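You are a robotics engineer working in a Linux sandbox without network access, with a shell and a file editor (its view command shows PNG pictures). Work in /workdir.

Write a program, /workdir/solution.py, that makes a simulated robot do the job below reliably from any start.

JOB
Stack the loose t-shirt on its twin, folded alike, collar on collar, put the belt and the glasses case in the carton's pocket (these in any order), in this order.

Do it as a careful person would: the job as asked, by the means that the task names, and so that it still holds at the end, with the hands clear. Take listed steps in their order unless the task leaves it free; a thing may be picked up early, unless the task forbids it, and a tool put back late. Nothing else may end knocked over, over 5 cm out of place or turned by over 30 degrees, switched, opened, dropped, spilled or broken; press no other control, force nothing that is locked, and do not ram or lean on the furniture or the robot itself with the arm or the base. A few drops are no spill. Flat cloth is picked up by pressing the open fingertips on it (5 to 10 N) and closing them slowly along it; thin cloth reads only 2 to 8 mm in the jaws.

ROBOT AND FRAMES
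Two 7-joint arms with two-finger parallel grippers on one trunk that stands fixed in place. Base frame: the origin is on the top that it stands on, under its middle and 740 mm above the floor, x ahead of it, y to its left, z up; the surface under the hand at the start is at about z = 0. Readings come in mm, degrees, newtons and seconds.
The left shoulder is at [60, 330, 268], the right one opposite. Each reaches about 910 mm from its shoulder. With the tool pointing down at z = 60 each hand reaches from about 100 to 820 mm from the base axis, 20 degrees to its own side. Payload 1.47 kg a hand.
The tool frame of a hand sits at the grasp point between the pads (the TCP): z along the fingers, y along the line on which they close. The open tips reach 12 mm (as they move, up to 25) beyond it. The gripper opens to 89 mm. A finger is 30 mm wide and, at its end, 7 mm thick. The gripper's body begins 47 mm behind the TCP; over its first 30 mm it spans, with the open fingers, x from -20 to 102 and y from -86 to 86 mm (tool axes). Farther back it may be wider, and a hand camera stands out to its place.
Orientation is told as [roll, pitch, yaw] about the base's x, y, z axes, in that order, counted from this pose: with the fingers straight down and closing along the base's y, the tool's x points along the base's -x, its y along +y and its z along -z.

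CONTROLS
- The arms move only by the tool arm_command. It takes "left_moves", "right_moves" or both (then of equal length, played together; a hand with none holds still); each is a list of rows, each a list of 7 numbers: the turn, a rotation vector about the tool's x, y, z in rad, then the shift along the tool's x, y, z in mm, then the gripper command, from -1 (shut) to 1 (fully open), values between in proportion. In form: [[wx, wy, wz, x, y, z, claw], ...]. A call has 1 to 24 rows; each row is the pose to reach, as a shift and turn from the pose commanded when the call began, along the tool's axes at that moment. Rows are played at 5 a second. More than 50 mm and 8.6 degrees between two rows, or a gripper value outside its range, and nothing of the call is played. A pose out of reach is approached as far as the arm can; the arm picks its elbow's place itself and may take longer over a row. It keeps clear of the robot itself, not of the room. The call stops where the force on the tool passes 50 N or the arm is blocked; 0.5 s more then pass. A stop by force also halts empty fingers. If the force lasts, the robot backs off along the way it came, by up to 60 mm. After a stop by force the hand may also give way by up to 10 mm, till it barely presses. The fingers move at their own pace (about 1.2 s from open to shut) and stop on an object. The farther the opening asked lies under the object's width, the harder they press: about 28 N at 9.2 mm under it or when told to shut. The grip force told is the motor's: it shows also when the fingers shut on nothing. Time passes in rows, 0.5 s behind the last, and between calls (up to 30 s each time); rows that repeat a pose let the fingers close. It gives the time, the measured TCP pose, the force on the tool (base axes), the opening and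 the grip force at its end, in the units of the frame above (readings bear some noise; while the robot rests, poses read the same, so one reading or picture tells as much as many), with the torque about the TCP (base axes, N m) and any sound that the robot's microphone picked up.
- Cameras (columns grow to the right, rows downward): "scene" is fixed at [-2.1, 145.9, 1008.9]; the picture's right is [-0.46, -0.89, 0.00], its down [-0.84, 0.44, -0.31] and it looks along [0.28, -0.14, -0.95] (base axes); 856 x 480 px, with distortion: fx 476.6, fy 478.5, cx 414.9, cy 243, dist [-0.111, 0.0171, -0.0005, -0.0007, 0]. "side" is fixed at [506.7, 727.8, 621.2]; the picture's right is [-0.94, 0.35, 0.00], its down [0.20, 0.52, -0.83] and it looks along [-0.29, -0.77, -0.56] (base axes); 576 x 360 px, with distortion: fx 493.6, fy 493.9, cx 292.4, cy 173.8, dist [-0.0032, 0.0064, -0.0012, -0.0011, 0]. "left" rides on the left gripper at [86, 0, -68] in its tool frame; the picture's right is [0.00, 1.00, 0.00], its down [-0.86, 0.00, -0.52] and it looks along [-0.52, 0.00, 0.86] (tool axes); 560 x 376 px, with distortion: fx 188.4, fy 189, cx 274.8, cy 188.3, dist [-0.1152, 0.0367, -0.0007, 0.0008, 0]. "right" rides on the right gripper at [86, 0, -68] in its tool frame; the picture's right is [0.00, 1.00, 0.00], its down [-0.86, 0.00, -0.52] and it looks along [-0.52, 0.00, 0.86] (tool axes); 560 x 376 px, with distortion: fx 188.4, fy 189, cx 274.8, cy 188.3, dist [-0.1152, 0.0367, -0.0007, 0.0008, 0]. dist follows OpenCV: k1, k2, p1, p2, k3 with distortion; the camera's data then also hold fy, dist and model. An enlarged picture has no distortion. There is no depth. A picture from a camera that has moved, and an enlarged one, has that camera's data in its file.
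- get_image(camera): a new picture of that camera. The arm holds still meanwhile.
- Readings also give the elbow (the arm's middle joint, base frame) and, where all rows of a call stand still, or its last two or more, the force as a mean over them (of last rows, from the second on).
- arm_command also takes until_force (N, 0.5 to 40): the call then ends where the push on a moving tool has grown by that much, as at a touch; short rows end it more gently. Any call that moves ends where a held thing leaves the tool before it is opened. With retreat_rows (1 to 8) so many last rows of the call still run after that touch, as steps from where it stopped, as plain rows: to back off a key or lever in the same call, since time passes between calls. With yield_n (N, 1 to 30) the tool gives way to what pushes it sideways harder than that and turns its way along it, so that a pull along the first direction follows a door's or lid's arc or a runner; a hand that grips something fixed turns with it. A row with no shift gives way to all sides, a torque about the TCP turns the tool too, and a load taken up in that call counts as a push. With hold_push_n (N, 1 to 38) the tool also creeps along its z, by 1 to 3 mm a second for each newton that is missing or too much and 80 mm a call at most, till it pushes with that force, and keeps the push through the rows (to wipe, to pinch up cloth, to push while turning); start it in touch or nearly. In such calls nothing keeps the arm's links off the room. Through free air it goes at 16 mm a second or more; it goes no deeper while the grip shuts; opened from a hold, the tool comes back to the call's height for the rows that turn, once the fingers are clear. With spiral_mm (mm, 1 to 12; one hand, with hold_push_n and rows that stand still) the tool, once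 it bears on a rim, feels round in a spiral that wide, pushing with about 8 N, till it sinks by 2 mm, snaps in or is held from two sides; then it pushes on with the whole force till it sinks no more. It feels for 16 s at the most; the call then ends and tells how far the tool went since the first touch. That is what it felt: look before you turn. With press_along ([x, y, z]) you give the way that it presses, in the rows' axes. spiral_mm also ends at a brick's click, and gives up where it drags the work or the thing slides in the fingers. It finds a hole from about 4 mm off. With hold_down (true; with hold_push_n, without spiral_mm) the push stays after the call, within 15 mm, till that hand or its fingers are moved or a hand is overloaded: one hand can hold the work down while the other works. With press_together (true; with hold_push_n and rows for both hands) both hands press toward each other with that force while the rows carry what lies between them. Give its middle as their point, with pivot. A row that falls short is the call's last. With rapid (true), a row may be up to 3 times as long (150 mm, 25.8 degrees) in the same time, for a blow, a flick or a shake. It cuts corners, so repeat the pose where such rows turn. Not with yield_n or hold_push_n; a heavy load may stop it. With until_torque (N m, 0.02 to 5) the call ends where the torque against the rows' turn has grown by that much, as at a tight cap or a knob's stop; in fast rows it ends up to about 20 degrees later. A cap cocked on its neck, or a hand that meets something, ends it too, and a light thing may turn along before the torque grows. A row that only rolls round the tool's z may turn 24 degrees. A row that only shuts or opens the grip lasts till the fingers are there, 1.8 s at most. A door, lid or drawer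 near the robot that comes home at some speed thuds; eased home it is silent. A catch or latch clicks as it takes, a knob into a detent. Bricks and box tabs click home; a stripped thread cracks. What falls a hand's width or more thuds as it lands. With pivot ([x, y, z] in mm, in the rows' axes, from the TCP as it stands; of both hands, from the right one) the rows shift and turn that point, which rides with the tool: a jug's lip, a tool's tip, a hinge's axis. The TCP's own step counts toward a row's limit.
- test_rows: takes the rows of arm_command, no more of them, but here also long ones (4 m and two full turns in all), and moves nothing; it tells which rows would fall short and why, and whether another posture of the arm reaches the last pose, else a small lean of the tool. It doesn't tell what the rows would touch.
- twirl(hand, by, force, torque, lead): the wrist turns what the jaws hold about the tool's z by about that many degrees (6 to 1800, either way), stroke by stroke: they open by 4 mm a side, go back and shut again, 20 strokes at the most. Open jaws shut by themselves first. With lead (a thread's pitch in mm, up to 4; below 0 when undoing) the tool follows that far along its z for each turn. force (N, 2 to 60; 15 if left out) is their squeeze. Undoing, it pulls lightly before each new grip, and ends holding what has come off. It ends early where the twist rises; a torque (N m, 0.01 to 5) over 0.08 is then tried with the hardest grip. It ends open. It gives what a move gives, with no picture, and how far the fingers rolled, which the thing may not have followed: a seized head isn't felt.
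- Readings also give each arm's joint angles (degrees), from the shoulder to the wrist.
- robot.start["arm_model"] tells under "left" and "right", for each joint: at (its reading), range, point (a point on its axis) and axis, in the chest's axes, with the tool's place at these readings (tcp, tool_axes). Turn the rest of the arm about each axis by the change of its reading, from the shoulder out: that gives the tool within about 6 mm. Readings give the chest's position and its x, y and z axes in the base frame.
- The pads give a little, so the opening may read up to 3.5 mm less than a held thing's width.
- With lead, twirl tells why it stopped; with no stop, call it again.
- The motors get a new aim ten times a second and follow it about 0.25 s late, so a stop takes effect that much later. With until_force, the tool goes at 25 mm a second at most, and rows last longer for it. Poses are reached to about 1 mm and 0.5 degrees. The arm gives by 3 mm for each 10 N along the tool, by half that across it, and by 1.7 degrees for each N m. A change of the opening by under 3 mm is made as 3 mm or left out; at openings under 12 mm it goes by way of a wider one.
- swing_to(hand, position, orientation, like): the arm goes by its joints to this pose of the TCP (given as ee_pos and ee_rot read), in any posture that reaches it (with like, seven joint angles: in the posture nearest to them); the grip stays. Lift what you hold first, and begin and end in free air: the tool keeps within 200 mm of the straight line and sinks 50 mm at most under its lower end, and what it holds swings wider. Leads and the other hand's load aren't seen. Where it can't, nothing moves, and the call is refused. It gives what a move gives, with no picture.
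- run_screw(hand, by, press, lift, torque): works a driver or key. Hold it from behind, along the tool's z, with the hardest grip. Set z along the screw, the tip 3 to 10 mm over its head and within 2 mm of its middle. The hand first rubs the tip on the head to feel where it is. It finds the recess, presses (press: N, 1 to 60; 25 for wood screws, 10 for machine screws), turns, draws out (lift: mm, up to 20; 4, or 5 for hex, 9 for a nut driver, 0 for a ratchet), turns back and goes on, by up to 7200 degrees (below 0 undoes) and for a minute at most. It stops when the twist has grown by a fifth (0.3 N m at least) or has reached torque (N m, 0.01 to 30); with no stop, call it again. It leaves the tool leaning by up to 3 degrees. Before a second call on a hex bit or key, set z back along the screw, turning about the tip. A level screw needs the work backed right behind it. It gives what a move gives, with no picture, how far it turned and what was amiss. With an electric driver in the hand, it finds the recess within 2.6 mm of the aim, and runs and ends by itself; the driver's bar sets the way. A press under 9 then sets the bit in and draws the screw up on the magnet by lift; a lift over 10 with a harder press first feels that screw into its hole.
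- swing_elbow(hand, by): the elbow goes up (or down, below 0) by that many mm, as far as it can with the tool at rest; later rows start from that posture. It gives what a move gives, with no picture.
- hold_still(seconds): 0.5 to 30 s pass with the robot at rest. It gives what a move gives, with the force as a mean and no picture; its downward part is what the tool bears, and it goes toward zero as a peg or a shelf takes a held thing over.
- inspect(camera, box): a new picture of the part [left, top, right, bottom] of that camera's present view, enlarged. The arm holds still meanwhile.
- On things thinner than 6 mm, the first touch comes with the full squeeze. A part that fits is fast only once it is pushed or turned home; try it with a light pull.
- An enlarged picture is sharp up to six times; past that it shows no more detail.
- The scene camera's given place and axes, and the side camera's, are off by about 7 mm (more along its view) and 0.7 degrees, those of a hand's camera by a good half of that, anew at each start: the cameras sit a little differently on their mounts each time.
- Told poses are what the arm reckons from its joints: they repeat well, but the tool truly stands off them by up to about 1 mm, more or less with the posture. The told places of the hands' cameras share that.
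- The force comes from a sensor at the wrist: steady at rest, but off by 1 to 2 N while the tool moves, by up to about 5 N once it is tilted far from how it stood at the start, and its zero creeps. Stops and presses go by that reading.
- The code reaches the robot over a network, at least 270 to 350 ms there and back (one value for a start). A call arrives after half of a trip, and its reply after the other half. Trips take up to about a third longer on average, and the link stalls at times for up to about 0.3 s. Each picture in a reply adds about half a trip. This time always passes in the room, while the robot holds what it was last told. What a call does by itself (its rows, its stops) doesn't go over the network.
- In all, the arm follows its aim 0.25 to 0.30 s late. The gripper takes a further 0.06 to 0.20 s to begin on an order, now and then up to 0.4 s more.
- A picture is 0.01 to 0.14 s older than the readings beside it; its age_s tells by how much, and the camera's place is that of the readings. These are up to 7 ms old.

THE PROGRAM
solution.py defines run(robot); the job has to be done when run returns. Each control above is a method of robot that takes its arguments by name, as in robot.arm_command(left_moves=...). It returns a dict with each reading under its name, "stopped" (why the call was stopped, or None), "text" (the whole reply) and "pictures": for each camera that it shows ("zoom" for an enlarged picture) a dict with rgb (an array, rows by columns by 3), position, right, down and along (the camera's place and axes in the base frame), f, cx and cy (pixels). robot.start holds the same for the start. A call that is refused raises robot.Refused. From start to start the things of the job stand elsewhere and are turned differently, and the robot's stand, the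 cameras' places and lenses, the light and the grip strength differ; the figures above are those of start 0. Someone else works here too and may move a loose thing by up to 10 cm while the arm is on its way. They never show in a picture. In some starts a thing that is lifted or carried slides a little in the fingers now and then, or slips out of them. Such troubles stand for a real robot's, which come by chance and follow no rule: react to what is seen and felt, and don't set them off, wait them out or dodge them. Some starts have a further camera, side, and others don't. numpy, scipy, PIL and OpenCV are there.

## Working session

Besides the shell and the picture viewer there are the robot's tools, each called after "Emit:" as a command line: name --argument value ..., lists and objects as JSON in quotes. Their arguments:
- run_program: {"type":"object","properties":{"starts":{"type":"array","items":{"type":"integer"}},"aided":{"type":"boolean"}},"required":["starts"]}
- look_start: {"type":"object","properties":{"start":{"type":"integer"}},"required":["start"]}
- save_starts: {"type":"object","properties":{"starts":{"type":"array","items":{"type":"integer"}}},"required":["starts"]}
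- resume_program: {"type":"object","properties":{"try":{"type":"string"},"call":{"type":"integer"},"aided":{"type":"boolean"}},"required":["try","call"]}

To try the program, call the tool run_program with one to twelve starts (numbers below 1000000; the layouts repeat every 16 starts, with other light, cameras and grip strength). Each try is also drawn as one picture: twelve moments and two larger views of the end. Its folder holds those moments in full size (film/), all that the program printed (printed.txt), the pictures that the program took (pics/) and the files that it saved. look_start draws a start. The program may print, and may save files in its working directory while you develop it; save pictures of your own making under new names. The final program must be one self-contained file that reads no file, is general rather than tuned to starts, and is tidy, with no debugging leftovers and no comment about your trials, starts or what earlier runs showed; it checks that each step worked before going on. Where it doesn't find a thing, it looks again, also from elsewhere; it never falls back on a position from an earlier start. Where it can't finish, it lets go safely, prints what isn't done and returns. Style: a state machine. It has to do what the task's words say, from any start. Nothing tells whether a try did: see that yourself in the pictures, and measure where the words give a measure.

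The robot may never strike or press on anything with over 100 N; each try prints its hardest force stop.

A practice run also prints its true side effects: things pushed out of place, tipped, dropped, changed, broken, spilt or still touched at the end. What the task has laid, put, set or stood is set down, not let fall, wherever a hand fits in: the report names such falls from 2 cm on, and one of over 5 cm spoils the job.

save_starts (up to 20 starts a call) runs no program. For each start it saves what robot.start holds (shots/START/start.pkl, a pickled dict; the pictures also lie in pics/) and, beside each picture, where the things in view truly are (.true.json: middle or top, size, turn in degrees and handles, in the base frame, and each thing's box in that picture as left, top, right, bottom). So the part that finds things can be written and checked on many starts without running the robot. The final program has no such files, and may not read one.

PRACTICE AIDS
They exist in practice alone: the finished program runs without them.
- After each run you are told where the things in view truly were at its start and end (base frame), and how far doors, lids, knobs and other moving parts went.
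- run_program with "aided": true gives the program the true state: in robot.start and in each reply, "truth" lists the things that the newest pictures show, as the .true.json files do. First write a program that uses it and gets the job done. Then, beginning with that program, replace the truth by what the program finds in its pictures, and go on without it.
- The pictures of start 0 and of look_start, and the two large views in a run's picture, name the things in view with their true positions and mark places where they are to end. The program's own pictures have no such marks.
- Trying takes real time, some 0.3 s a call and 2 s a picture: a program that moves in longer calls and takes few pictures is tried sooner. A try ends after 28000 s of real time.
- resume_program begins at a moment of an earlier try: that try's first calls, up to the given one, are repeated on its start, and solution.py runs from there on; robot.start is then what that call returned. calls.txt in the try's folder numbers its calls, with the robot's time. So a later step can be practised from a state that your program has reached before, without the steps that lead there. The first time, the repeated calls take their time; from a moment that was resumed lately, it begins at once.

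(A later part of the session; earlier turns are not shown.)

View /tmp/a.png

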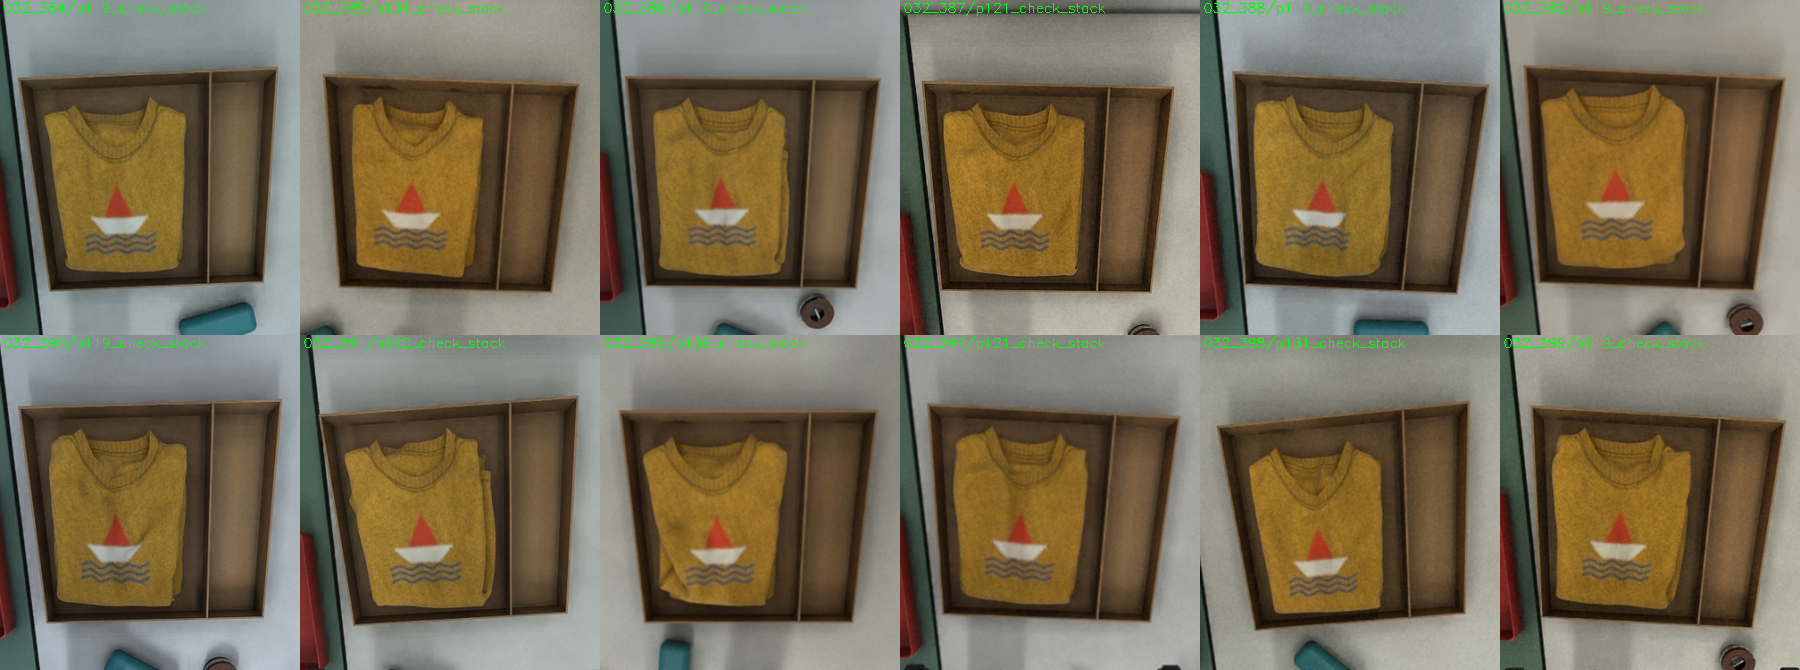

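```bash
cd /workdir; cat dev/job.py
```

```text
CARTON = np.array([281.0, 324.0])
RIM = 45.0
POCKET_INSET = 43.0
HALF_BODY = 159.0
POSTS = [(np.array([0.0, 0.0]), 45), (np.array([60.0, 330.0]), 55)]
PARK = {"left": (380, 440, 300), "right": (380, -470, 300)}
LOOKOUTS = [(500, 330), (450, -100), (450, 620), (330, 100)]
CREASE_AT_SLEEVE, CREASE_AT_HEM = 93, 82
SHAPES = [((285, 345), (122e3, 150e3)), ((210, 266), (92e3, 120e3)), ((130, 215), (60e3, 88e3))]
SHORT_HANG = [(560, 340), (635, 320), (635, 265), (505, 145), (395, 55), (305, 13)]
LONG_HANG = [(560, 405), (635, 390), (505, 245), (395, 122), (292, 13)]
SHOULDERS_APART = 132
PRINT_TO_COLLAR = 126
MOST_STEPS, MOST_MISHAPS = 120, 10


class Case:
    """Too wide for the fingers to follow into the pocket: held high near one end, it lands on the other end."""
    name, find = "glasses case", staticmethod(find_case)
    length, width, height = 125, 50, 36
    grip, off_middle, dip, release = 16.5, 35, 12, 38
    slot, pocket_yaw = 58, 180

    @staticmethod
    def holds(seen):
        return [(seen.angle + turn, end * tilt) for turn in (0, 180) for end in (1, -1) for tilt in (12, 20, 28)]


class Belt:
    """Held across its middle, with the fingers in line with the pocket."""
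    name, find = "belt", staticmethod(find_belt)
    length, width, height = 55, 55, 25
    grip, off_middle, dip, release = 5, 0, 0, 8
    slot, pocket_yaw = -70, 90

    @staticmethod
    def holds(seen):
        return [(yaw, tilt) for yaw in range(0, 360, 30) for tilt in (0, 9, 18)]


class Eye:
    """A hand's camera."""

    def __init__(self, arms, hand):
        self.arms, self.hand = arms, hand
        self.lens = arms.robot.start["pictures"][hand]
        self.white = table_colour(self.lens["rgb"])
        self.bias = np.zeros(3)

    @staticmethod
    def pose(spot, yaw=180, lean=15, height=480):
        lean = lean * heading(yaw + 180)
        turn = rotation(yaw, lean)
        return dict(tip=at(spot, height) - turn @ CAMERA_AT + TIP * turn[:, 2], yaw=yaw, lean=lean)

    def go(self, spot, **pose):
        """Takes the camera over a spot, and the other hand out of the way."""
        self.arms.rise(HANDS, 150)
        paths = {h: [dict(tip=PARK[h], yaw=180, lean=(0, 0))] for h in HANDS if norm(self.arms.tip(h) - PARK[h]) > 20}
        self.arms.move({**paths, self.hand: [dict(self.pose(spot, **pose), opening=88)]})

    def plan(self, camera, middle, half, z):
        shift = at(Frame((0, 0), self.arms.state[self.hand][3]).point(*self.bias[:2]), self.bias[2])
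        return Plan(dict(camera, position=camera["position"] - shift), self.white, middle, half, z)

    def wide(self):
        return self.arms.robot.get_image(camera=self.hand)["pictures"][self.hand]

    def close(self, middle, half, z):
        place, turn = self.arms.measured(self.hand)
        right, down, along = CAMERA_AXES @ turn.T
        camera = dict(self.lens, position=place + turn @ CAMERA_AT, right=right, down=down, along=along)
        pixels = project(camera, [at(middle + np.multiply(half, (a, b)), z) for a in (-1, 0, 1) for b in (-1, 0, 1)])
        size = self.lens["rgb"].shape[1::-1]
        box = [int(v) for v in np.clip([pixels.min(0), pixels.max(0)], 0, size).ravel()]
        return self.plan(self.arms.robot.inspect(camera=self.hand, box=box)["pictures"]["zoom"], middle, half, z)


class Shirt(Frame):
    """The loose shirt as it lies, seen from the middle of its far edge."""

    def __init__(self, plan, outline, angle):
        ahead = outline @ heading(angle)
        end = Box(outline[ahead > ahead.max() - 200], angle)
        ahead = outline @ end.ahead
        end = Box(outline[ahead > ahead.max() - 200], angle)
        super().__init__(end.point(end.size[0] / 2 - 2, 0), end.angle)
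        self.outline, self.width = outline, end.size[1]
        self.length = -self.local(outline)[:, 0].min() - 2
        self.area = area(outline)
        self.print_up = (plan.sail & plan.within(outline)).sum() > 150

    def lies_like(self, other):
        return norm(self.outline.mean(0) - other.outline.mean(0)) < 12 and abs(self.area / other.area - 1) < 0.06

    def edge(self, back, side):
        """How far the cloth reaches to that side, so far behind the far edge."""
        local = self.local(self.outline)
        return (side * local[np.abs(local[:, 0] + back) < 12, 1]).max()

    def middle(self, back):
        return self.point(-back, (self.edge(back, 1) - self.edge(back, -1)) / 2)

    def neck(self):
        """The middle between the collar's two tips, which stand out at the near end."""
        hull = cv2.convexHull(self.outline.astype(np.float32))[:, 0]
        spans = [(a + b) / 2 for a, b in zip(hull, np.roll(hull, 1, axis=0))
                 if 70 < norm(a - b) < 125 and self.local([a, b])[:, 0].max() < 35 - self.length
                 and abs(self.local((a + b) / 2)[1]) < 70]
        return max(spans, key=lambda p: np.linalg.norm(self.outline - p, axis=1).min(), default=None)

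    def centre(self, side):
        """Moves the frame onto the shirt's own middle line, going by the neck and a side that is not folded yet."""
        waist = self.point(-60, side * (self.edge(60, side) - HALF_BODY))
        neck = self.neck()
        LOG("neck", None if neck is None else self.local(neck))
        turn = 0 if neck is None else np.clip(bearing(waist - neck) - self.angle, -5, 5)
        super().__init__(waist + 60 * heading(self.angle + turn), self.angle + turn)

    def sides_folded(self):
        """How many sides are folded in; None unless the shirt lies smooth and face down."""
        if self.print_up or not 400 < self.length < 465:
            return None
        hem = self.edge(25, 1) + self.edge(25, -1)
        for count, (widths, areas) in enumerate(SHAPES):
            if widths[0] < hem < widths[1] and areas[0] < self.area < areas[1]:
                return count

    def hem_corners(self):
        angle = 0
        for _ in range(3):
            left, right = (self.outline[np.argmax(self.outline @ heading(angle + turn))] for turn in (45, -45))
            angle = bearing(left - right) - 90
        return left, right

    def ends_broad(self):
        left, right = self.hem_corners()
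        return norm(left - right) > 220 and min(left[0], right[0]) > self.outline[:, 0].min() + 230

    def shows_hem(self):
        left, right = self.hem_corners()
        local = Frame((left + right) / 2, bearing(left - right) - 90).local(self.outline)
        edge = local[(local[:, 0] > -60) & (np.abs(local[:, 1]) < 110), 0]
        return 265 < norm(left - right) < 350 and len(edge) > 150 and np.abs(edge).max() < 30 and self.area > 74000


class Job:
    """The state machine: each state does a step, checks it and returns the next state."""

    def __init__(self, robot):
        self.robot = robot
        self.arms = Arms(robot)
        self.eyes = {h: Eye(self.arms, h) for h in HANDS}
        self.eye = self.eyes["left"]
        self.mishaps = (Trouble, robot.Refused, IndexError, ValueError)
        self.visits = Counter()
        self.carton = self.home = self.twin_place = self.twin_size = self.sail_area = None
        self.low = self.lane = self.line = self.side = None
        self.plan = self.shirt = self.shirt_at = self.kind = self.thing = self.tilt = None
        self.shirt_angle = self.unchanged = 0
        self.open_out = self.spread
        self.laid = self.stacked = self.neat = False
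        self.stowed = {}

    # Finding things

    def search(self, find, z, spots=LOOKOUTS, **pose):
        for spot in spots:
            self.eye.go(spot, **pose)
            found = find(self.eye.plan(self.eye.wide(), (370, 150), (350, 700), z))
            if found is not None:
                return found
        raise Trouble("found nothing from any lookout")

    def see_carton(self, **pose):
        """Looks at the carton closely, and for it if it is not where it was."""
        for _ in range(2):
            self.eye.go(self.carton.origin, **pose)
            self.plan = self.eye.close(self.carton.origin, (215, 235), RIM)
            carton = find_carton(self.plan)
            if carton is not None:
                self.carton = carton
                return carton
            self.carton = self.search(find_carton, RIM)
        raise Trouble("the carton is not seen whole")

    def loose_cloth(self, plan):
        for outline in plan.outlines(plan.shirt, 8000):
            if self.carton.gap(outline).max() > 0:
                return outline

    def survey(self):
        self.arms.swing("right", PARK["right"], 180)
        self.arms.swing("left", **self.eye.pose(LOOKOUTS[0]))
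        self.eye.white = table_colour(self.eye.wide()["rgb"])
        self.carton = self.search(find_carton, RIM)
        return self.calibrate

    def calibrate(self):
        """Two looks with the hand turned half round show the camera's error, and cancel it."""
        self.eye.bias[:] = 0
        first, second = self.see_carton(yaw=270), self.see_carton(yaw=90)
        error = Frame((0, 0), 90).local(second.origin - first.origin) / 2
        scale = (first.size + second.size).sum() / (2 * CARTON.sum())
        if norm(error) > 25:
            raise Trouble("the carton moved between two looks")
        self.eye.bias[:] = [*error, (scale - 1) * (480 - RIM)]
        self.home = self.see_carton().origin
        twins = [o for o in self.plan.outlines(self.plan.shirt, 25000) if self.carton.gap(o).max() < 0]
        if not twins:
            raise Trouble("no folded shirt in the carton")
        twin = Box(self.home + (twins[0] - self.home) * (480 - 20) / (480 - RIM))
        self.twin_place, self.twin_size = self.carton.local(twin.origin), twin.size
        self.sail_area = (self.plan.sail & self.plan.within(twins[0])).sum()
        return self.find_room

    def find_room(self):
        """Finds the shirt and the free lane between the carton and whatever stands to its right."""
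        heap = self.search(self.loose_cloth, 15, [(450, self.carton.origin[1] - 400), *LOOKOUTS])
        self.shirt_at = heap.mean(0)
        high = self.carton.outline[:, 1].min()
        self.eye.go((480, high - 270), lean=25)
        picture = self.eye.wide()
        self.arms.wall = find_wall(self.eye.plan(picture, (730, high - 270), (120, 250), 0))
        plan = self.eye.plan(picture, (420, high - 340), (230, 320), 25)
        others = plan.outlines(plan.coloured & (Box(heap).gap(plan.xy) > 20), 1000, join=5, trim=7)
        low = max([high - 600] + [o[:, 1].max() for o in others if o[:, 1].max() < heap[:, 1].min()])
        self.lane = np.clip(0, low + min(265, (high - low) / 2), high - min(265, (high - low) / 2))
        self.low, self.side = max(low, self.lane - 265), 1 if self.lane < -50 else -1
        self.line = min(high - 125, -55) if self.side > 0 else max(low + 150, min(15, high - 270))
        LOG("room", self.arms.wall, low, high, self.lane, self.side, self.line, "bias", self.eye.bias, self.twin_place, self.twin_size)
        return self.read_shirt

    def read_shirt(self):
        """Looks how the shirt lies."""
        for _ in range(2):
            self.eye.go((min(self.shirt_at[0], 480), self.shirt_at[1]))
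            self.plan = self.eye.close(self.shirt_at, (290, 320), 4)
            outline = self.loose_cloth(self.plan)
            if outline is not None and self.plan.whole(outline):
                break
            outline = self.search(self.loose_cloth, 4)
            self.shirt_at = outline.mean(0)
        shirt = Shirt(self.plan, outline, self.shirt_angle)
        self.unchanged = self.unchanged + 1 if self.shirt is not None and shirt.lies_like(self.shirt) else 0
        self.shirt, self.shirt_at = shirt, Box(outline).origin
        LOG("shirt", "x", shirt.origin, shirt.angle, "L", shirt.length, "W", shirt.width, "A", shirt.area, shirt.print_up, shirt.shows_hem(),
            [[int(shirt.edge(b, s)) for s in (1, -1)] for b in (20, shirt.length / 2, shirt.length - 50)])
        for h in HANDS:
            self.arms.straighten(h)
        return self.next_for_shirt()

    def next_for_shirt(self):
        """The step that suits the shirt best; one that changes nothing, time after time, gives way to the next best."""
        steps, folded = [], self.shirt.sides_folded()
        if folded is not None:
            self.open_out = self.draw_out
            steps.append((self.fold_first_side, self.fold_second_side, self.fetch_carton)[folded])
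        if self.shirt.shows_hem() and self.open_out != self.lay_again:
            steps.append(self.flatten)
        steps += [self.open_out, self.spread if self.open_out == self.draw_out else self.draw_out]
        return steps[self.unchanged // 3 % len(steps)]

    # Laying the shirt out

    def tip_of(self, angle):
        """A place just inside the corner of the cloth that reaches farthest that way, with room for the fingers."""
        cloth = self.plan.xy[self.plan.within(self.shirt.outline)]
        cloth = cloth[(self.carton.gap(cloth) > 32) & (cloth[:, 1] > self.low + 25) & (cloth[:, 0] < self.arms.wall - 50)]
        corner = cloth[np.argmax(cloth @ heading(angle))]
        return cloth[np.linalg.norm(cloth - corner, axis=1) < 30].mean(0)

    def spread(self):
        """Takes the two ends that lie farthest apart: the cuffs of the heap, or the ends of a trailed shirt."""
        angle = max(range(20, 161, 2), key=lambda a: np.ptp(self.shirt.outline @ heading(a)))
        self.stretch(self.tip_of(angle - 19), self.tip_of(angle + 199), SHORT_HANG)
        self.open_out = self.spread_from_cuff
        return self.read_shirt

    def spread_from_cuff(self):
        """Held by a cuff and the opposite hem corner, the shirt trails its other cuff, nearer to that corner."""
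        left, right, cuff = self.tip_of(115), self.tip_of(-115), self.tip_of(0)
        if not self.shirt.ends_broad():
            left, right = (cuff, right) if norm(cuff - left) < norm(cuff - right) else (left, cuff)
        self.stretch(left, right, LONG_HANG)
        return self.read_shirt

    def stretch(self, left, right, way):
        """Lifts the shirt by two places, pulls it taut between them and lays it down along way, points of (x, z)."""
        arms = self.arms
        LOG("cuffs", left, right)
        grip = {"left": arms.grip_pose("left", left, 45), "right": arms.grip_pose("right", right, 0)}
        arms.move({"left": [dict(tip=(380, left[1] + 180, 230), yaw=grip["left"][0], lean=(0, 0))],
                   "right": [dict(tip=at(right - 50, 200), yaw=grip["right"][0], lean=(0, 0))]})
        arms.pinch({"right": (right, *grip["right"], None)}, 36)
        if norm(left - right) < 270 and right[1] > self.lane - 150:
            arms.carry({"right": [dict(tip=at(right - (20, 90), 25), lean=(0, 0))]})
        arms.pinch({"left": (left, *grip["left"], None)}, 36)
        self.open_out = self.draw_out

        def pair(x, z):
            return {h: dict(tip=(x, self.lane + SIDE[h] * half, z), yaw=90 * SIDE[h], lean=(0, 0)) for h in HANDS}

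        half = max(144, norm(left - right) // 16 * 8)
< truncated lines 307-465 >
...elf.shirt.outline[:, 1].max() - 18
        excess = min(self.twin().origin[1] - 270, room)
        if excess > 35:
            self.slide_carton(self.carton.origin - (0, excess))
            return self.read_shirt
        return self.lift_strip

    def lift_strip(self):
        """Pinches the shoulders side by side and lifts them until the strip hangs."""
        arms, shirt = self.arms, self.shirt
        collar, neck = shirt.middle(shirt.length - 60), shirt.neck()
        collar = shirt.point(-shirt.length, shirt.local(collar if neck is None else (collar + neck) / 2)[1])
        strip = Frame(collar, bearing(shirt.middle(100) - collar))

        def over(h, ahead, z, aside=0):
            place = strip.point(ahead, SIDE[h] * (SHOULDERS_APART / 2 + aside))
            return dict(tip=at(place, z), yaw=self.abreast(h, place, strip.angle), lean=(0, 0))

        grip = {h: over(h, 38, 0) for h in HANDS}
        for h in HANDS:
            arms.swing(h, **over(h, 38, 150, 60))
        arms.pinch({h: (grip[h]["tip"][:2], grip[h]["yaw"], np.zeros(2), strip.ahead) for h in HANDS}, 56, 8, 5)
        way = [(80, 70), (186, 215), (284, 380), (294, 450)]
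        arms.carry({h: [over(h, *point) for point in way] for h in HANDS}, 35)
        self.visits["land_strip"] = self.visits["stroke"] = self.visits["pat"] = 0
        return self.land_strip

    def over_pile(self, *way, toe=0, apart=SHOULDERS_APART):
        """Paths for both hands, side by side over the twin. way: points of (ahead, height, lean)."""
        twin = self.twin()

        def over(h, ahead, z, lean=0):
            return dict(tip=at(twin.point(ahead, SIDE[h] * apart / 2), z),
                        yaw=twin.angle - SIDE[h] * (90 + toe), lean=lean * twin.ahead)

        return {h: [over(h, *point) for point in way] for h in HANDS}

    def land_strip(self):
        """Trails the strip's lower half onto the twin. A shallow slope and cupping the strip keep its flaps shut."""
        cup = dict(toe=6) if self.visits["land_strip"] == 1 else dict(toe=18, apart=SHOULDERS_APART - 18)
        self.arms.carry(self.over_pile(*[(87, 445)] * 10, **cup), 25)
        way = [(87, 402), (39, 388), (-19, 358), (-70, 320), (-95, 288), (-109, 216)]
        self.arms.carry(self.over_pile(*way, **cup), 25)
        return self.check_landing

    def check_landing(self):
        """A flap that has fallen open sticks out over the twin's side; then the strip goes up again."""
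        twin, reach = self.twin(), 0
        for h in HANDS:
            plan = self.eyes[h].close(twin.point(45, 0), (110, 160), 32)
            ahead, aside = twin.local(plan.outlines(plan.shirt, 5000)[0]).T
            reach = max(reach, np.abs(aside[ahead > np.where(SIDE[h] * aside > 0, 0, 45)]).max())
        LOG("landing", reach - self.twin_size[1] / 2)
        if reach > self.twin_size[1] / 2 + 14 and self.visits["land_strip"] < 3:
            self.arms.carry(self.over_pile((-50, 300), (50, 400), (87, 445), toe=18))
            return self.land_strip
        return self.fold_over

    def fold_over(self):
        """Folds the upper half over the lower one, which brings the collar onto the twin's."""
        self.laid = True
        self.arms.carry(self.over_pile((-58, 188), (-16, 150), (5, 102, 7), (24, 52, 14)), 25)
        self.arms.slide_off(HANDS, self.twin().ahead, 30, 40, 14)
        return self.stroke

    def stroke(self):
        """Turns a collar that has curled back forward again, passing just above the cloth that lies flat."""
        self.arms.move({h: [dict(above, opening=0), {}, behind]
                        for h, (above, behind) in self.over_pile((-5, 110, 10), (0, 60, 10)).items()})
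        self.arms.move(self.over_pile((85, 60, 14), (115, 75, 14)), 15)
        self.arms.move(self.over_pile((115, 120)))
        self.arms.move(self.over_pile((30, 230), apart=250))
        return self.check_stack

    def check_stack(self):
        """The pile has to be of the twin's size, with the print smooth on top and the collar lying out flat."""
        self.see_carton()
        plan, twin = self.plan, self.twin()
        outline = plan.outlines(plan.shirt, 20000)[0]
        local = twin.local(outline)
        over, larger = (np.abs(local) - self.twin_size / 2).max(), (np.ptp(local, axis=0) - self.twin_size).max()
        sail = plan.xy[plan.sail & plan.within(outline)]
        neck = Shirt(plan, outline, twin.angle + 180).neck()
        curl = np.inf if neck is None or len(sail) < 150 else PRINT_TO_COLLAR - (neck - sail.mean(0)) @ twin.ahead
        LOG("stack over", np.array([local.max(0), -local.min(0)]) - self.twin_size / 2, "sail", twin.local(sail.mean(0)) + (19, 0) if len(sail) else None, curl, "\ntips", None if neck is None else twin.local(neck))
        if over < 45 and curl > 6 and self.visits["stroke"] < 2:
            for h, (above,) in self.over_pile((30, 230), apart=250).items():
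                self.arms.swing(h, **above)
            return self.stroke
        if over < 45 and not self.visits["pat"]:
            return self.pat
        self.neat = curl < 10 and over < 25 and larger < 32 and len(sail) > 0.7 * self.sail_area
        AFTER(self)
        self.stacked = self.neat or self.visits["take_back"] >= 2
        return self.return_carton

    def pat(self):
        """Pats the pile flat along its middle, its fold and its shoulders."""
        arms, twin = self.arms, self.twin()
        for ahead, opening in ((40, 0), (10, 0), (-20, 0), (-50, 0), (-90, 0), (-90, 88), (30, 88)):
            above = dict(tip=at(twin.point(ahead, 0), 85), yaw=twin.angle + 180, lean=(0, 0), opening=opening)
            arms.move({"left": [above, {}, {}]})
            arms.feel_down("left", 10, 8)
            arms.rise(["left"], 85)
        return self.check_stack

    def return_carton(self):
        if norm(self.carton.origin - self.home) > 15:
            self.see_carton()
            self.slide_carton(self.home)
            return self.return_carton
        if not self.stacked:
            return self.take_back if self.laid else self.read_shirt
        return self.check_pocket if self.kind else self.find_thing

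    # Filling the pocket

    def find_thing(self):
        self.arms.inner = 118
        self.kind = next(kind for kind in (Case, Belt) if kind not in self.stowed)
        y = self.carton.origin[1]
        spots = [(350, y - 60), (330, y - 260), (330, y + 120), (480, y - 100), (450, y - 450)]
        self.thing = self.search(self.kind.find, 0.6 * self.kind.height, spots, lean=0)
        return self.approach

    def holding(self, middle, yaw, height, dip=0):
        """The hand's pose that puts the thing there, so high above the table."""
        end = np.sign(self.tilt)
        return dict(tip=at(middle - end * self.kind.off_middle * heading(yaw), self.kind.grip + height), yaw=yaw,
                    lean=(self.tilt - end * dip) * heading(yaw))

    def awkwardness(self, hold):
        """How badly a hold suits: for its lean, its turn and what stands round the thing."""
        yaw, tilt = hold
        hand = Frame(self.thing.origin - np.sign(tilt) * self.kind.off_middle * heading(yaw), yaw)
        body = np.array([hand.point(a - 1.5 * tilt, b) for a in (-20, 20) for b in (-86, 0, 86)]
                        + [hand.point(-102 - 1.5 * tilt, b) for b in (-22, 22)])
        fingers = np.array([hand.point(a, b) for a in (-15, 15) for b in (-52, 52)])
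        room = min(*(np.linalg.norm(body - post, axis=1).min() - radius for post, radius in POSTS),
                   self.carton.gap(fingers).min() + 10, 25)
        lean = self.arms.lean("left", at(hand.origin, 10), yaw, tilt * hand.ahead)
        turn = abs(wrap(yaw - self.arms.azimuth("left", hand.origin) - 180))
        return abs(tilt) / 2 + turn / 15 - room + 20 * norm(lean - tilt * hand.ahead)

    def slot(self):
        """The middle of the longer free stretch of the pocket."""
        for other, place in self.stowed.items():
            end = -1 if place > 0 else 1
            return (place + end * other.length / 2 + end * (CARTON[0] / 2 - 5)) / 2
        return self.kind.slot

    def way_to_pocket(self, yaw):
        """Round the arm's base and along the pocket, as low as the rim and the pile allow."""
        arms, pocket = self.arms, self.pocket()
        base, slot = arms.shoulder["left"][:2], pocket.point(self.slot(), 0)
        gate = pocket.point(-CARTON[0] / 2 - 30, 0)
        yaws = arms.unwound("left", self.thing.origin, yaw), arms.unwound("left", slot, pocket.angle + self.kind.pocket_yaw)
        ends = [(norm(p - base), bearing(p - base), turn) for p, turn in zip((self.thing.origin, gate), yaws)]
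        way = [(base + radius * heading(azimuth), turn) for radius, azimuth, turn in np.linspace(*ends, 6)]
        pile = Box([self.twin().point(*(self.twin_size / 2 * (a, b))) for a in (-1, 1) for b in (-1, 1)])
        near_pile = any(pile.gap(p) < self.kind.length / 2 + 20 for p, _ in way[:-1])
        return [self.holding(p, turn, 90 if near_pile else 60) for p, turn in way] + [self.holding(slot, yaws[1], 60)]

    def approach(self):
        """Finds a hold that the arm can keep all the way, and goes over the thing."""
        arms, xy = self.arms, self.thing.origin
        arms.swing("left", (340, 320, 280), 180)
        outward = heading(arms.azimuth("left", xy))
        for yaw, self.tilt in sorted(self.kind.holds(self.thing), key=self.awkwardness)[:8]:
            hover = [self.holding(arms.shoulder["left"][:2] + 260 * outward, yaw, 170),
                     dict(self.holding(xy, yaw, 100), opening=88)]
            LOG("try", yaw, self.tilt, self.awkwardness((yaw, self.tilt)))
            if arms.can({"left": hover + [self.holding(xy - 10 * outward, yaw, 0)] * 4 + self.way_to_pocket(yaw)}):
                arms.move({"left": hover})
                return self.grasp
        raise Trouble("the %s is out of reach" % self.kind.name)

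    def grasp(self):
        arms, kind = self.arms, self.kind
        seen = kind.find(self.eye.close(self.thing.origin, (130, 130), 0.85 * kind.height))
        if seen is None or norm(seen.origin - self.thing.origin) > 20:
            return self.find_thing
        LOG("hover", seen.origin, seen.angle, seen.size, seen.origin - self.thing.origin)
        self.thing, yaw = seen, arms.state["left"][3]
        if kind is Case:
            yaw += wrap(seen.angle - yaw, 180)
        arms.move({"left": [dict(self.holding(seen.origin, yaw, 40), opening=kind.width + 24)]})
        if arms.feel_down("left", kind.grip) > kind.grip + 5:
            raise Trouble("the fingers met something on the way down")
        arms.go("left", opening=0)
        self.check_grip()
        return self.stow

    def check_grip(self):
        if not 0.6 * self.kind.width < self.arms.opening("left") < self.kind.width + 9:
            raise Trouble("the %s is not in the fingers" % self.kind.name)

    def stow(self):
        arms, kind = self.arms, self.kind
        way = self.way_to_pocket(arms.state["left"][3])
        for leg in way[:1], way[1:-1], way[-1:]:
            arms.move({"left": leg}, 25)
            self.check_grip()
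        arms.move({"left": [self.holding(self.pocket().point(self.slot(), 0), way[-1]["yaw"], 60, kind.dip)]})
        z = arms.feel_down("left", kind.release - 2, 4)
        LOG("set down at", z - kind.release)
        if kind.release + 5 < z < kind.release + 25:
            z = arms.feel_down("left", kind.release, 10)
            LOG("then at", z - kind.release)
        if z > kind.release + 18:
            arms.move({"left": way[::-1]}, 25)
            raise Trouble("the %s does not go into the pocket" % kind.name)
        arms.let_go(["left"], arms.opening("left") + 7, 150)
        return self.check_pocket

    def check_pocket(self):
        self.see_carton()
        self.stowed = {}
        for kind in (Case, Belt):
            seen = kind.find(self.plan)
            if seen is not None:
                along, across = self.pocket().local(seen.origin)
                LOG(kind.name, along, across, seen.size, seen.angle)
                if abs(along) < (CARTON[0] - kind.length) / 2 + 5 and abs(across) < 22:
                    self.stowed[kind] = along
        return None if len(self.stowed) == 2 else self.find_thing

    # Trouble

    def put_cloth_down(self):
        """If the shirt is in the air, one hand lets go and the other trails it back onto the table."""
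        arms = self.arms
        for h, other in HANDS, HANDS[::-1]:
            if arms.holds_cloth(h) and arms.tip(h)[2] > 100:
                arms.go(other, opening=44)
                self.park(other)
                arms.resync(h)
                self.trail(h)

    def park(self, h):
        arms = self.arms
        if arms.state[h][6] < 1:
            if arms.opening(h) > 0.9:
                with suppress(Trouble, self.robot.Refused):
                    arms.feel_down(h, 8)
            arms.let_go([h], min(arms.opening(h) + 8, 88) if arms.opening(h) > 20 else 40, 60)
        arms.rise([h], 170)
        if norm(arms.tip(h) - PARK[h]) > 20:
            arms.swing(h, PARK[h], 180)

    def clear_hands(self):
        """Sets down whatever is held, lets go and takes both hands out of the way."""
        steps = [(self.arms.rejoin, h) for h in HANDS]
        if self.shirt is not None and not self.laid:
            steps += [(self.put_cloth_down,)] * 2
        for step, *arguments in steps + [(self.park, h) for h in HANDS * 2]:
            with suppress(Trouble, self.robot.Refused):
                step(*arguments)

    def recover(self):
        self.clear_hands()
        if self.lane is None:
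            return self.survey
        if self.laid and not self.stacked:
            return self.check_stack
        return self.return_carton

    def finish(self):
        """Leaves the hands clear and the carton in its place, and tells what is not done."""
        self.clear_hands()
        if self.home is not None and norm(self.carton.origin - self.home) > 15:
            with suppress(*self.mishaps):
                self.see_carton()
                self.slide_carton(self.home)
            self.clear_hands()
        if not self.neat:
            print("Not done: the t-shirt is not stacked neatly on its twin.")
        for kind in (Case, Belt):
            if kind not in self.stowed:
                print("Not done: the %s is not in the pocket." % kind.name)

    def run(self):
        state = self.survey
        for _ in range(MOST_STEPS):
            if state is None or self.visits["recover"] > MOST_MISHAPS:
                break
            LOG("==", state.__name__)
            self.visits[state.__name__] += 1
            try:
                state = state()
            except self.mishaps as mishap:
                print("%s: %s" % (state.__name__, mishap))
                LOG("TROUBLE", repr(mishap))
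                state = self.recover
        LOG("== finish")
        self.finish()
```

```bash
cd /workdir; sed -n 300,470p dev/job.py
```

```text
        arms.pinch({"left": (left, *grip["left"], None)}, 36)
        self.open_out = self.draw_out

        def pair(x, z):
            return {h: dict(tip=(x, self.lane + SIDE[h] * half, z), yaw=90 * SIDE[h], lean=(0, 0)) for h in HANDS}

        half = max(144, norm(left - right) // 16 * 8)
        arms.carry({h: [dict(tip=at(arms.tip(h), 100)), pair(520, 270)[h], pair(*way[0])[h]] for h in HANDS})
        while half < 250 and arms.tension() < (2.5 if half < 208 else 0.6):
            half += 8
            arms.carry({h: [pair(*way[0])[h]] for h in HANDS})
        LOG("half", half, arms.tension())
        half = min(half - 2 - arms.tension(), 230)
        arms.carry({h: [pair(*point)[h] for point in way] for h in HANDS})
        arms.let_go(HANDS, 30, 150)
        self.shirt_at, self.shirt_angle = np.array([420, self.lane]), 0

    def trail(self, h):
        """Hangs the shirt from one hand and trails it across the free lane, toward that hand's side."""
        high = min(self.lane + 265, self.carton.outline[:, 1].min())
        middle, half = (self.low + high) / 2, (high - self.low) / 2
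        start = np.array([510, middle - SIDE[h] * max(half - 160, 0)])
        end = np.array([290, middle + SIDE[h] * (half - 50)])
        way = [at(self.arms.tip(h), 525), *[at(start, 525)] * 6]
        way += [at(start + (end - start) * part, z) for part, z in ((0.33, 390), (0.75, 60), (1, 20))]
        self.arms.carry({h: [dict(tip=tip, yaw=180, lean=(0, 0)) for tip in way]})
        self.arms.let_go([h], 36, 150)
        self.shirt_at, self.shirt_angle = (start + end) / 2, 0

    def pick_and_trail(self, h, place, then, top=3):
        arms = self.arms
        yaw, lean = arms.grip_pose(h, place, 0)
        self.park("right" if h == "left" else "left")
        arms.go(h, at(place - (40, 0), 200), yaw=yaw, lean=(0, 0))
        arms.pinch({h: (place, yaw, lean, None)}, 36, top=top)
        self.open_out, self.laid = then, False
        arms.carry({h: [dict(tip=at(arms.tip(h), 120), lean=(0, 0))]})
        self.trail(h)
        return self.read_shirt

    def draw_out(self):
        """Trails a tangled shirt by its far end, so that it lies stretched from one corner to the opposite one."""
        h = "left" if self.tip_of(0)[1] > self.shirt_at[1] else "right"
        return self.pick_and_trail(h, self.tip_of(45 * SIDE[h]), self.spread)

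    def lay_again(self):
        """A hem that is tucked under falls free when the shirt hangs from its sleeves."""
        if self.shirt.print_up:
            return self.turn_over
        self.stretch(self.tip_of(self.shirt.angle + 112), self.tip_of(self.shirt.angle - 112), LONG_HANG)
        return self.read_shirt

    def turn_over(self):
        """With its left hem corner trailed to the right, the shirt gets spread out the other way up."""
        return self.pick_and_trail("right", self.tip_of(45), self.spread)

    def take_back(self):
        """Takes a shirt that does not lie neatly off its twin again."""
        return self.pick_and_trail("left", self.twin().point(40, 40), self.draw_out, RIM)

    def flatten(self):
        """Hangs the shirt from its hem corners and lays it face down, collar first."""
        arms = self.arms
        left, right = self.shirt.hem_corners()
        hem = Frame((left + right) / 2, bearing(left - right) - 90)
        half = norm(left - right) / 2 - 19
        place = {h: hem.point(-12, SIDE[h] * half) for h in HANDS}
        grip = {h: arms.grip_pose(h, place[h], hem.angle) for h in HANDS}
        arms.move({h: [dict(tip=at(place[h] - (40, 0), 170), yaw=grip[h][0], lean=(0, 0))] for h in HANDS})
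        arms.pinch({h: (place[h], *grip[h], None) for h in HANDS}, 30)
        self.open_out = self.spread
        angle = np.clip(-self.lane / 10, -20, 20)
        bed = Frame((605, self.lane + 4.4 * angle), angle)

        def over(h, ahead, z):
            return dict(tip=at(bed.point(ahead, SIDE[h] * half), z), yaw=grip[h][0] + angle - hem.angle)

        arms.carry({h: [dict(tip=at(place[h] - (60, 0), 130), lean=(0, 0)), over(h, -230, 380), over(h, -280, 465)]
                    for h in HANDS})
        arms.carry({h: [over(h, -470, 455)] * 9 for h in HANDS})
        way = [(-380, 390), (-200, 205), (-95, 95), (-35, 30), (-18, 20)]
        arms.carry({h: [over(h, ahead, z) for ahead, z in way] for h in HANDS})
        arms.let_go(HANDS)
        self.shirt_at, self.shirt_angle, self.open_out = bed.point(-200, 0), angle, self.lay_again
        return self.read_shirt

    # Folding

    def fold_side(self, side, holds, bed=None):
        """Folds one side over; with bed, draws the shirt there first. holds: hand -> (distance from the hem, crease)."""
        arms, body = self.arms, self.shirt
        place = {h: body.point(-back, side * min(body.edge(back, side) - 11, 200)) for h, (back, _) in holds.items()}
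        grip = {h: arms.grip_pose(h, place[h], body.angle + 90) for h in HANDS}
        for h in HANDS:
            if h == "right":
                arms.swing(h, (min(place[h][0], 450), place[h][1] - 30, 230), grip[h][0])
            arms.go(h, at(place[h] - (20, 0), 170), yaw=grip[h][0], lean=(0, 0))
        arms.pinch({h: (place[h], *grip[h], -side * body.left) for h in HANDS}, 34)
        held = {h: body.local(arms.tip(h)) for h in HANDS}
        if bed:
            drawn = {h: bed.point(*held[h]) - side * bed.left * 22 for h in HANDS}
            arms.carry({h: [dict(tip=at(arms.tip(h), 23), lean=(0, 0)),
                            dict(tip=at((arms.tip(h)[:2] + drawn[h]) / 2, 58)),
                            dict(tip=at(drawn[h], 58), yaw=grip[h][0] + bed.angle - body.angle)] for h in HANDS}, 20)
            body = Frame(bed.point(0, -side * 14), bed.angle)
        paths = {}
        for h, (_, crease) in holds.items():
            start, end = body.point(*held[h]), body.point(held[h][0], side * (2 * crease + 20) - held[h][1])
            lean = grip[h][1] * (bed is None)
            height, last = max(0.8 * (abs(held[h][1]) - crease), 0 if bed else 40), 15 + 0.2 * norm(lean)
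            paths[h] = [dict(tip=at(start + (end - start) * (1 - np.cos(np.pi * p)) / 2, height * np.sin(np.pi * p) + 5 + (last - 5) * p),
                             lean=lean - side * body.left * 16 * p) for p in np.arange(4 if bed else 1, 9) / 8]
        arms.carry(paths, 25)
        self.shirt_at, self.shirt_angle = body.point(-215, 0), body.angle
        arms.slide_off(HANDS, -side * body.left, 26, 42, 0)
        return self.read_shirt

    def fold_first_side(self):
        near, far = HANDS[::-1] if self.side > 0 else HANDS
        self.shirt.centre(self.side)
        bed = Frame((min(610, self.arms.wall - 75), self.line), 0)
        holds = {near: (self.shirt.length - 92, CREASE_AT_SLEEVE), far: (20, CREASE_AT_HEM)}
        return self.fold_side(self.side, holds, bed)

    def fold_second_side(self):
        """Makes up for half of what the first side came out too wide or too narrow."""
        shirt = self.shirt
        near, far = HANDS[::-1] if self.side > 0 else HANDS
        shirt.centre(-self.side)
        folded = [shirt.edge(back, self.side) for back in (shirt.length - 92, 60)]
        LOG("first fold at", np.array(folded))
        more = np.clip(np.subtract((CREASE_AT_SLEEVE, CREASE_AT_HEM + 4), folded), -12, 12) / 2
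        holds = {near: (shirt.length - 92, CREASE_AT_SLEEVE + more[0]), far: (20, CREASE_AT_HEM + more[1])}
        return self.fold_side(-self.side, holds)

    def abreast(self, h, xy, angle):
        """The yaw that turns the hand's camera away from the other hand."""
        azimuth = self.arms.azimuth(h, xy)
        return azimuth + SIDE[h] * min((SIDE[h] * (angle - azimuth) - 180) % 360 + 90, 338)

    # Stacking

    def pocket(self):
        return Frame(self.carton.point(0, POCKET_INSET - CARTON[1] / 2), self.carton.angle)

    def twin(self):
        return Frame(self.carton.point(*self.twin_place), self.carton.angle)

    def slide_carton(self, goal):
        """Slides the carton by the outer wall of its pocket."""
        arms = self.arms
        wall, shift = self.carton.point(0, 2 - CARTON[1] / 2), goal - self.carton.origin
        arms.move({"left": [dict(tip=at(wall, 150), yaw=self.carton.angle + 180, lean=(0, 0), opening=30)]})
        z = arms.feel_down("left", 20)
        if z > RIM - 10:
            raise Trouble("the fingers did not get round the carton's wall")
        arms.go("left", opening=0)
        arms.go("left", at(wall + shift, z), step=20)
        self.carton.origin = goal
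        arms.let_go(["left"], 24, 130)
        self.see_carton()

    def fetch_carton(self):
        """Draws the carton nearer if the right hand could not reach the pile."""
        self.see_carton()
        room = self.carton.outline[:, 1].min() - self.shirt.outline[:, 1].max() - 18
        excess = min(self.twin().origin[1] - 270, room)
        if excess > 35:
            self.slide_carton(self.carton.origin - (0, excess))
            return self.read_shirt
        return self.lift_strip
```

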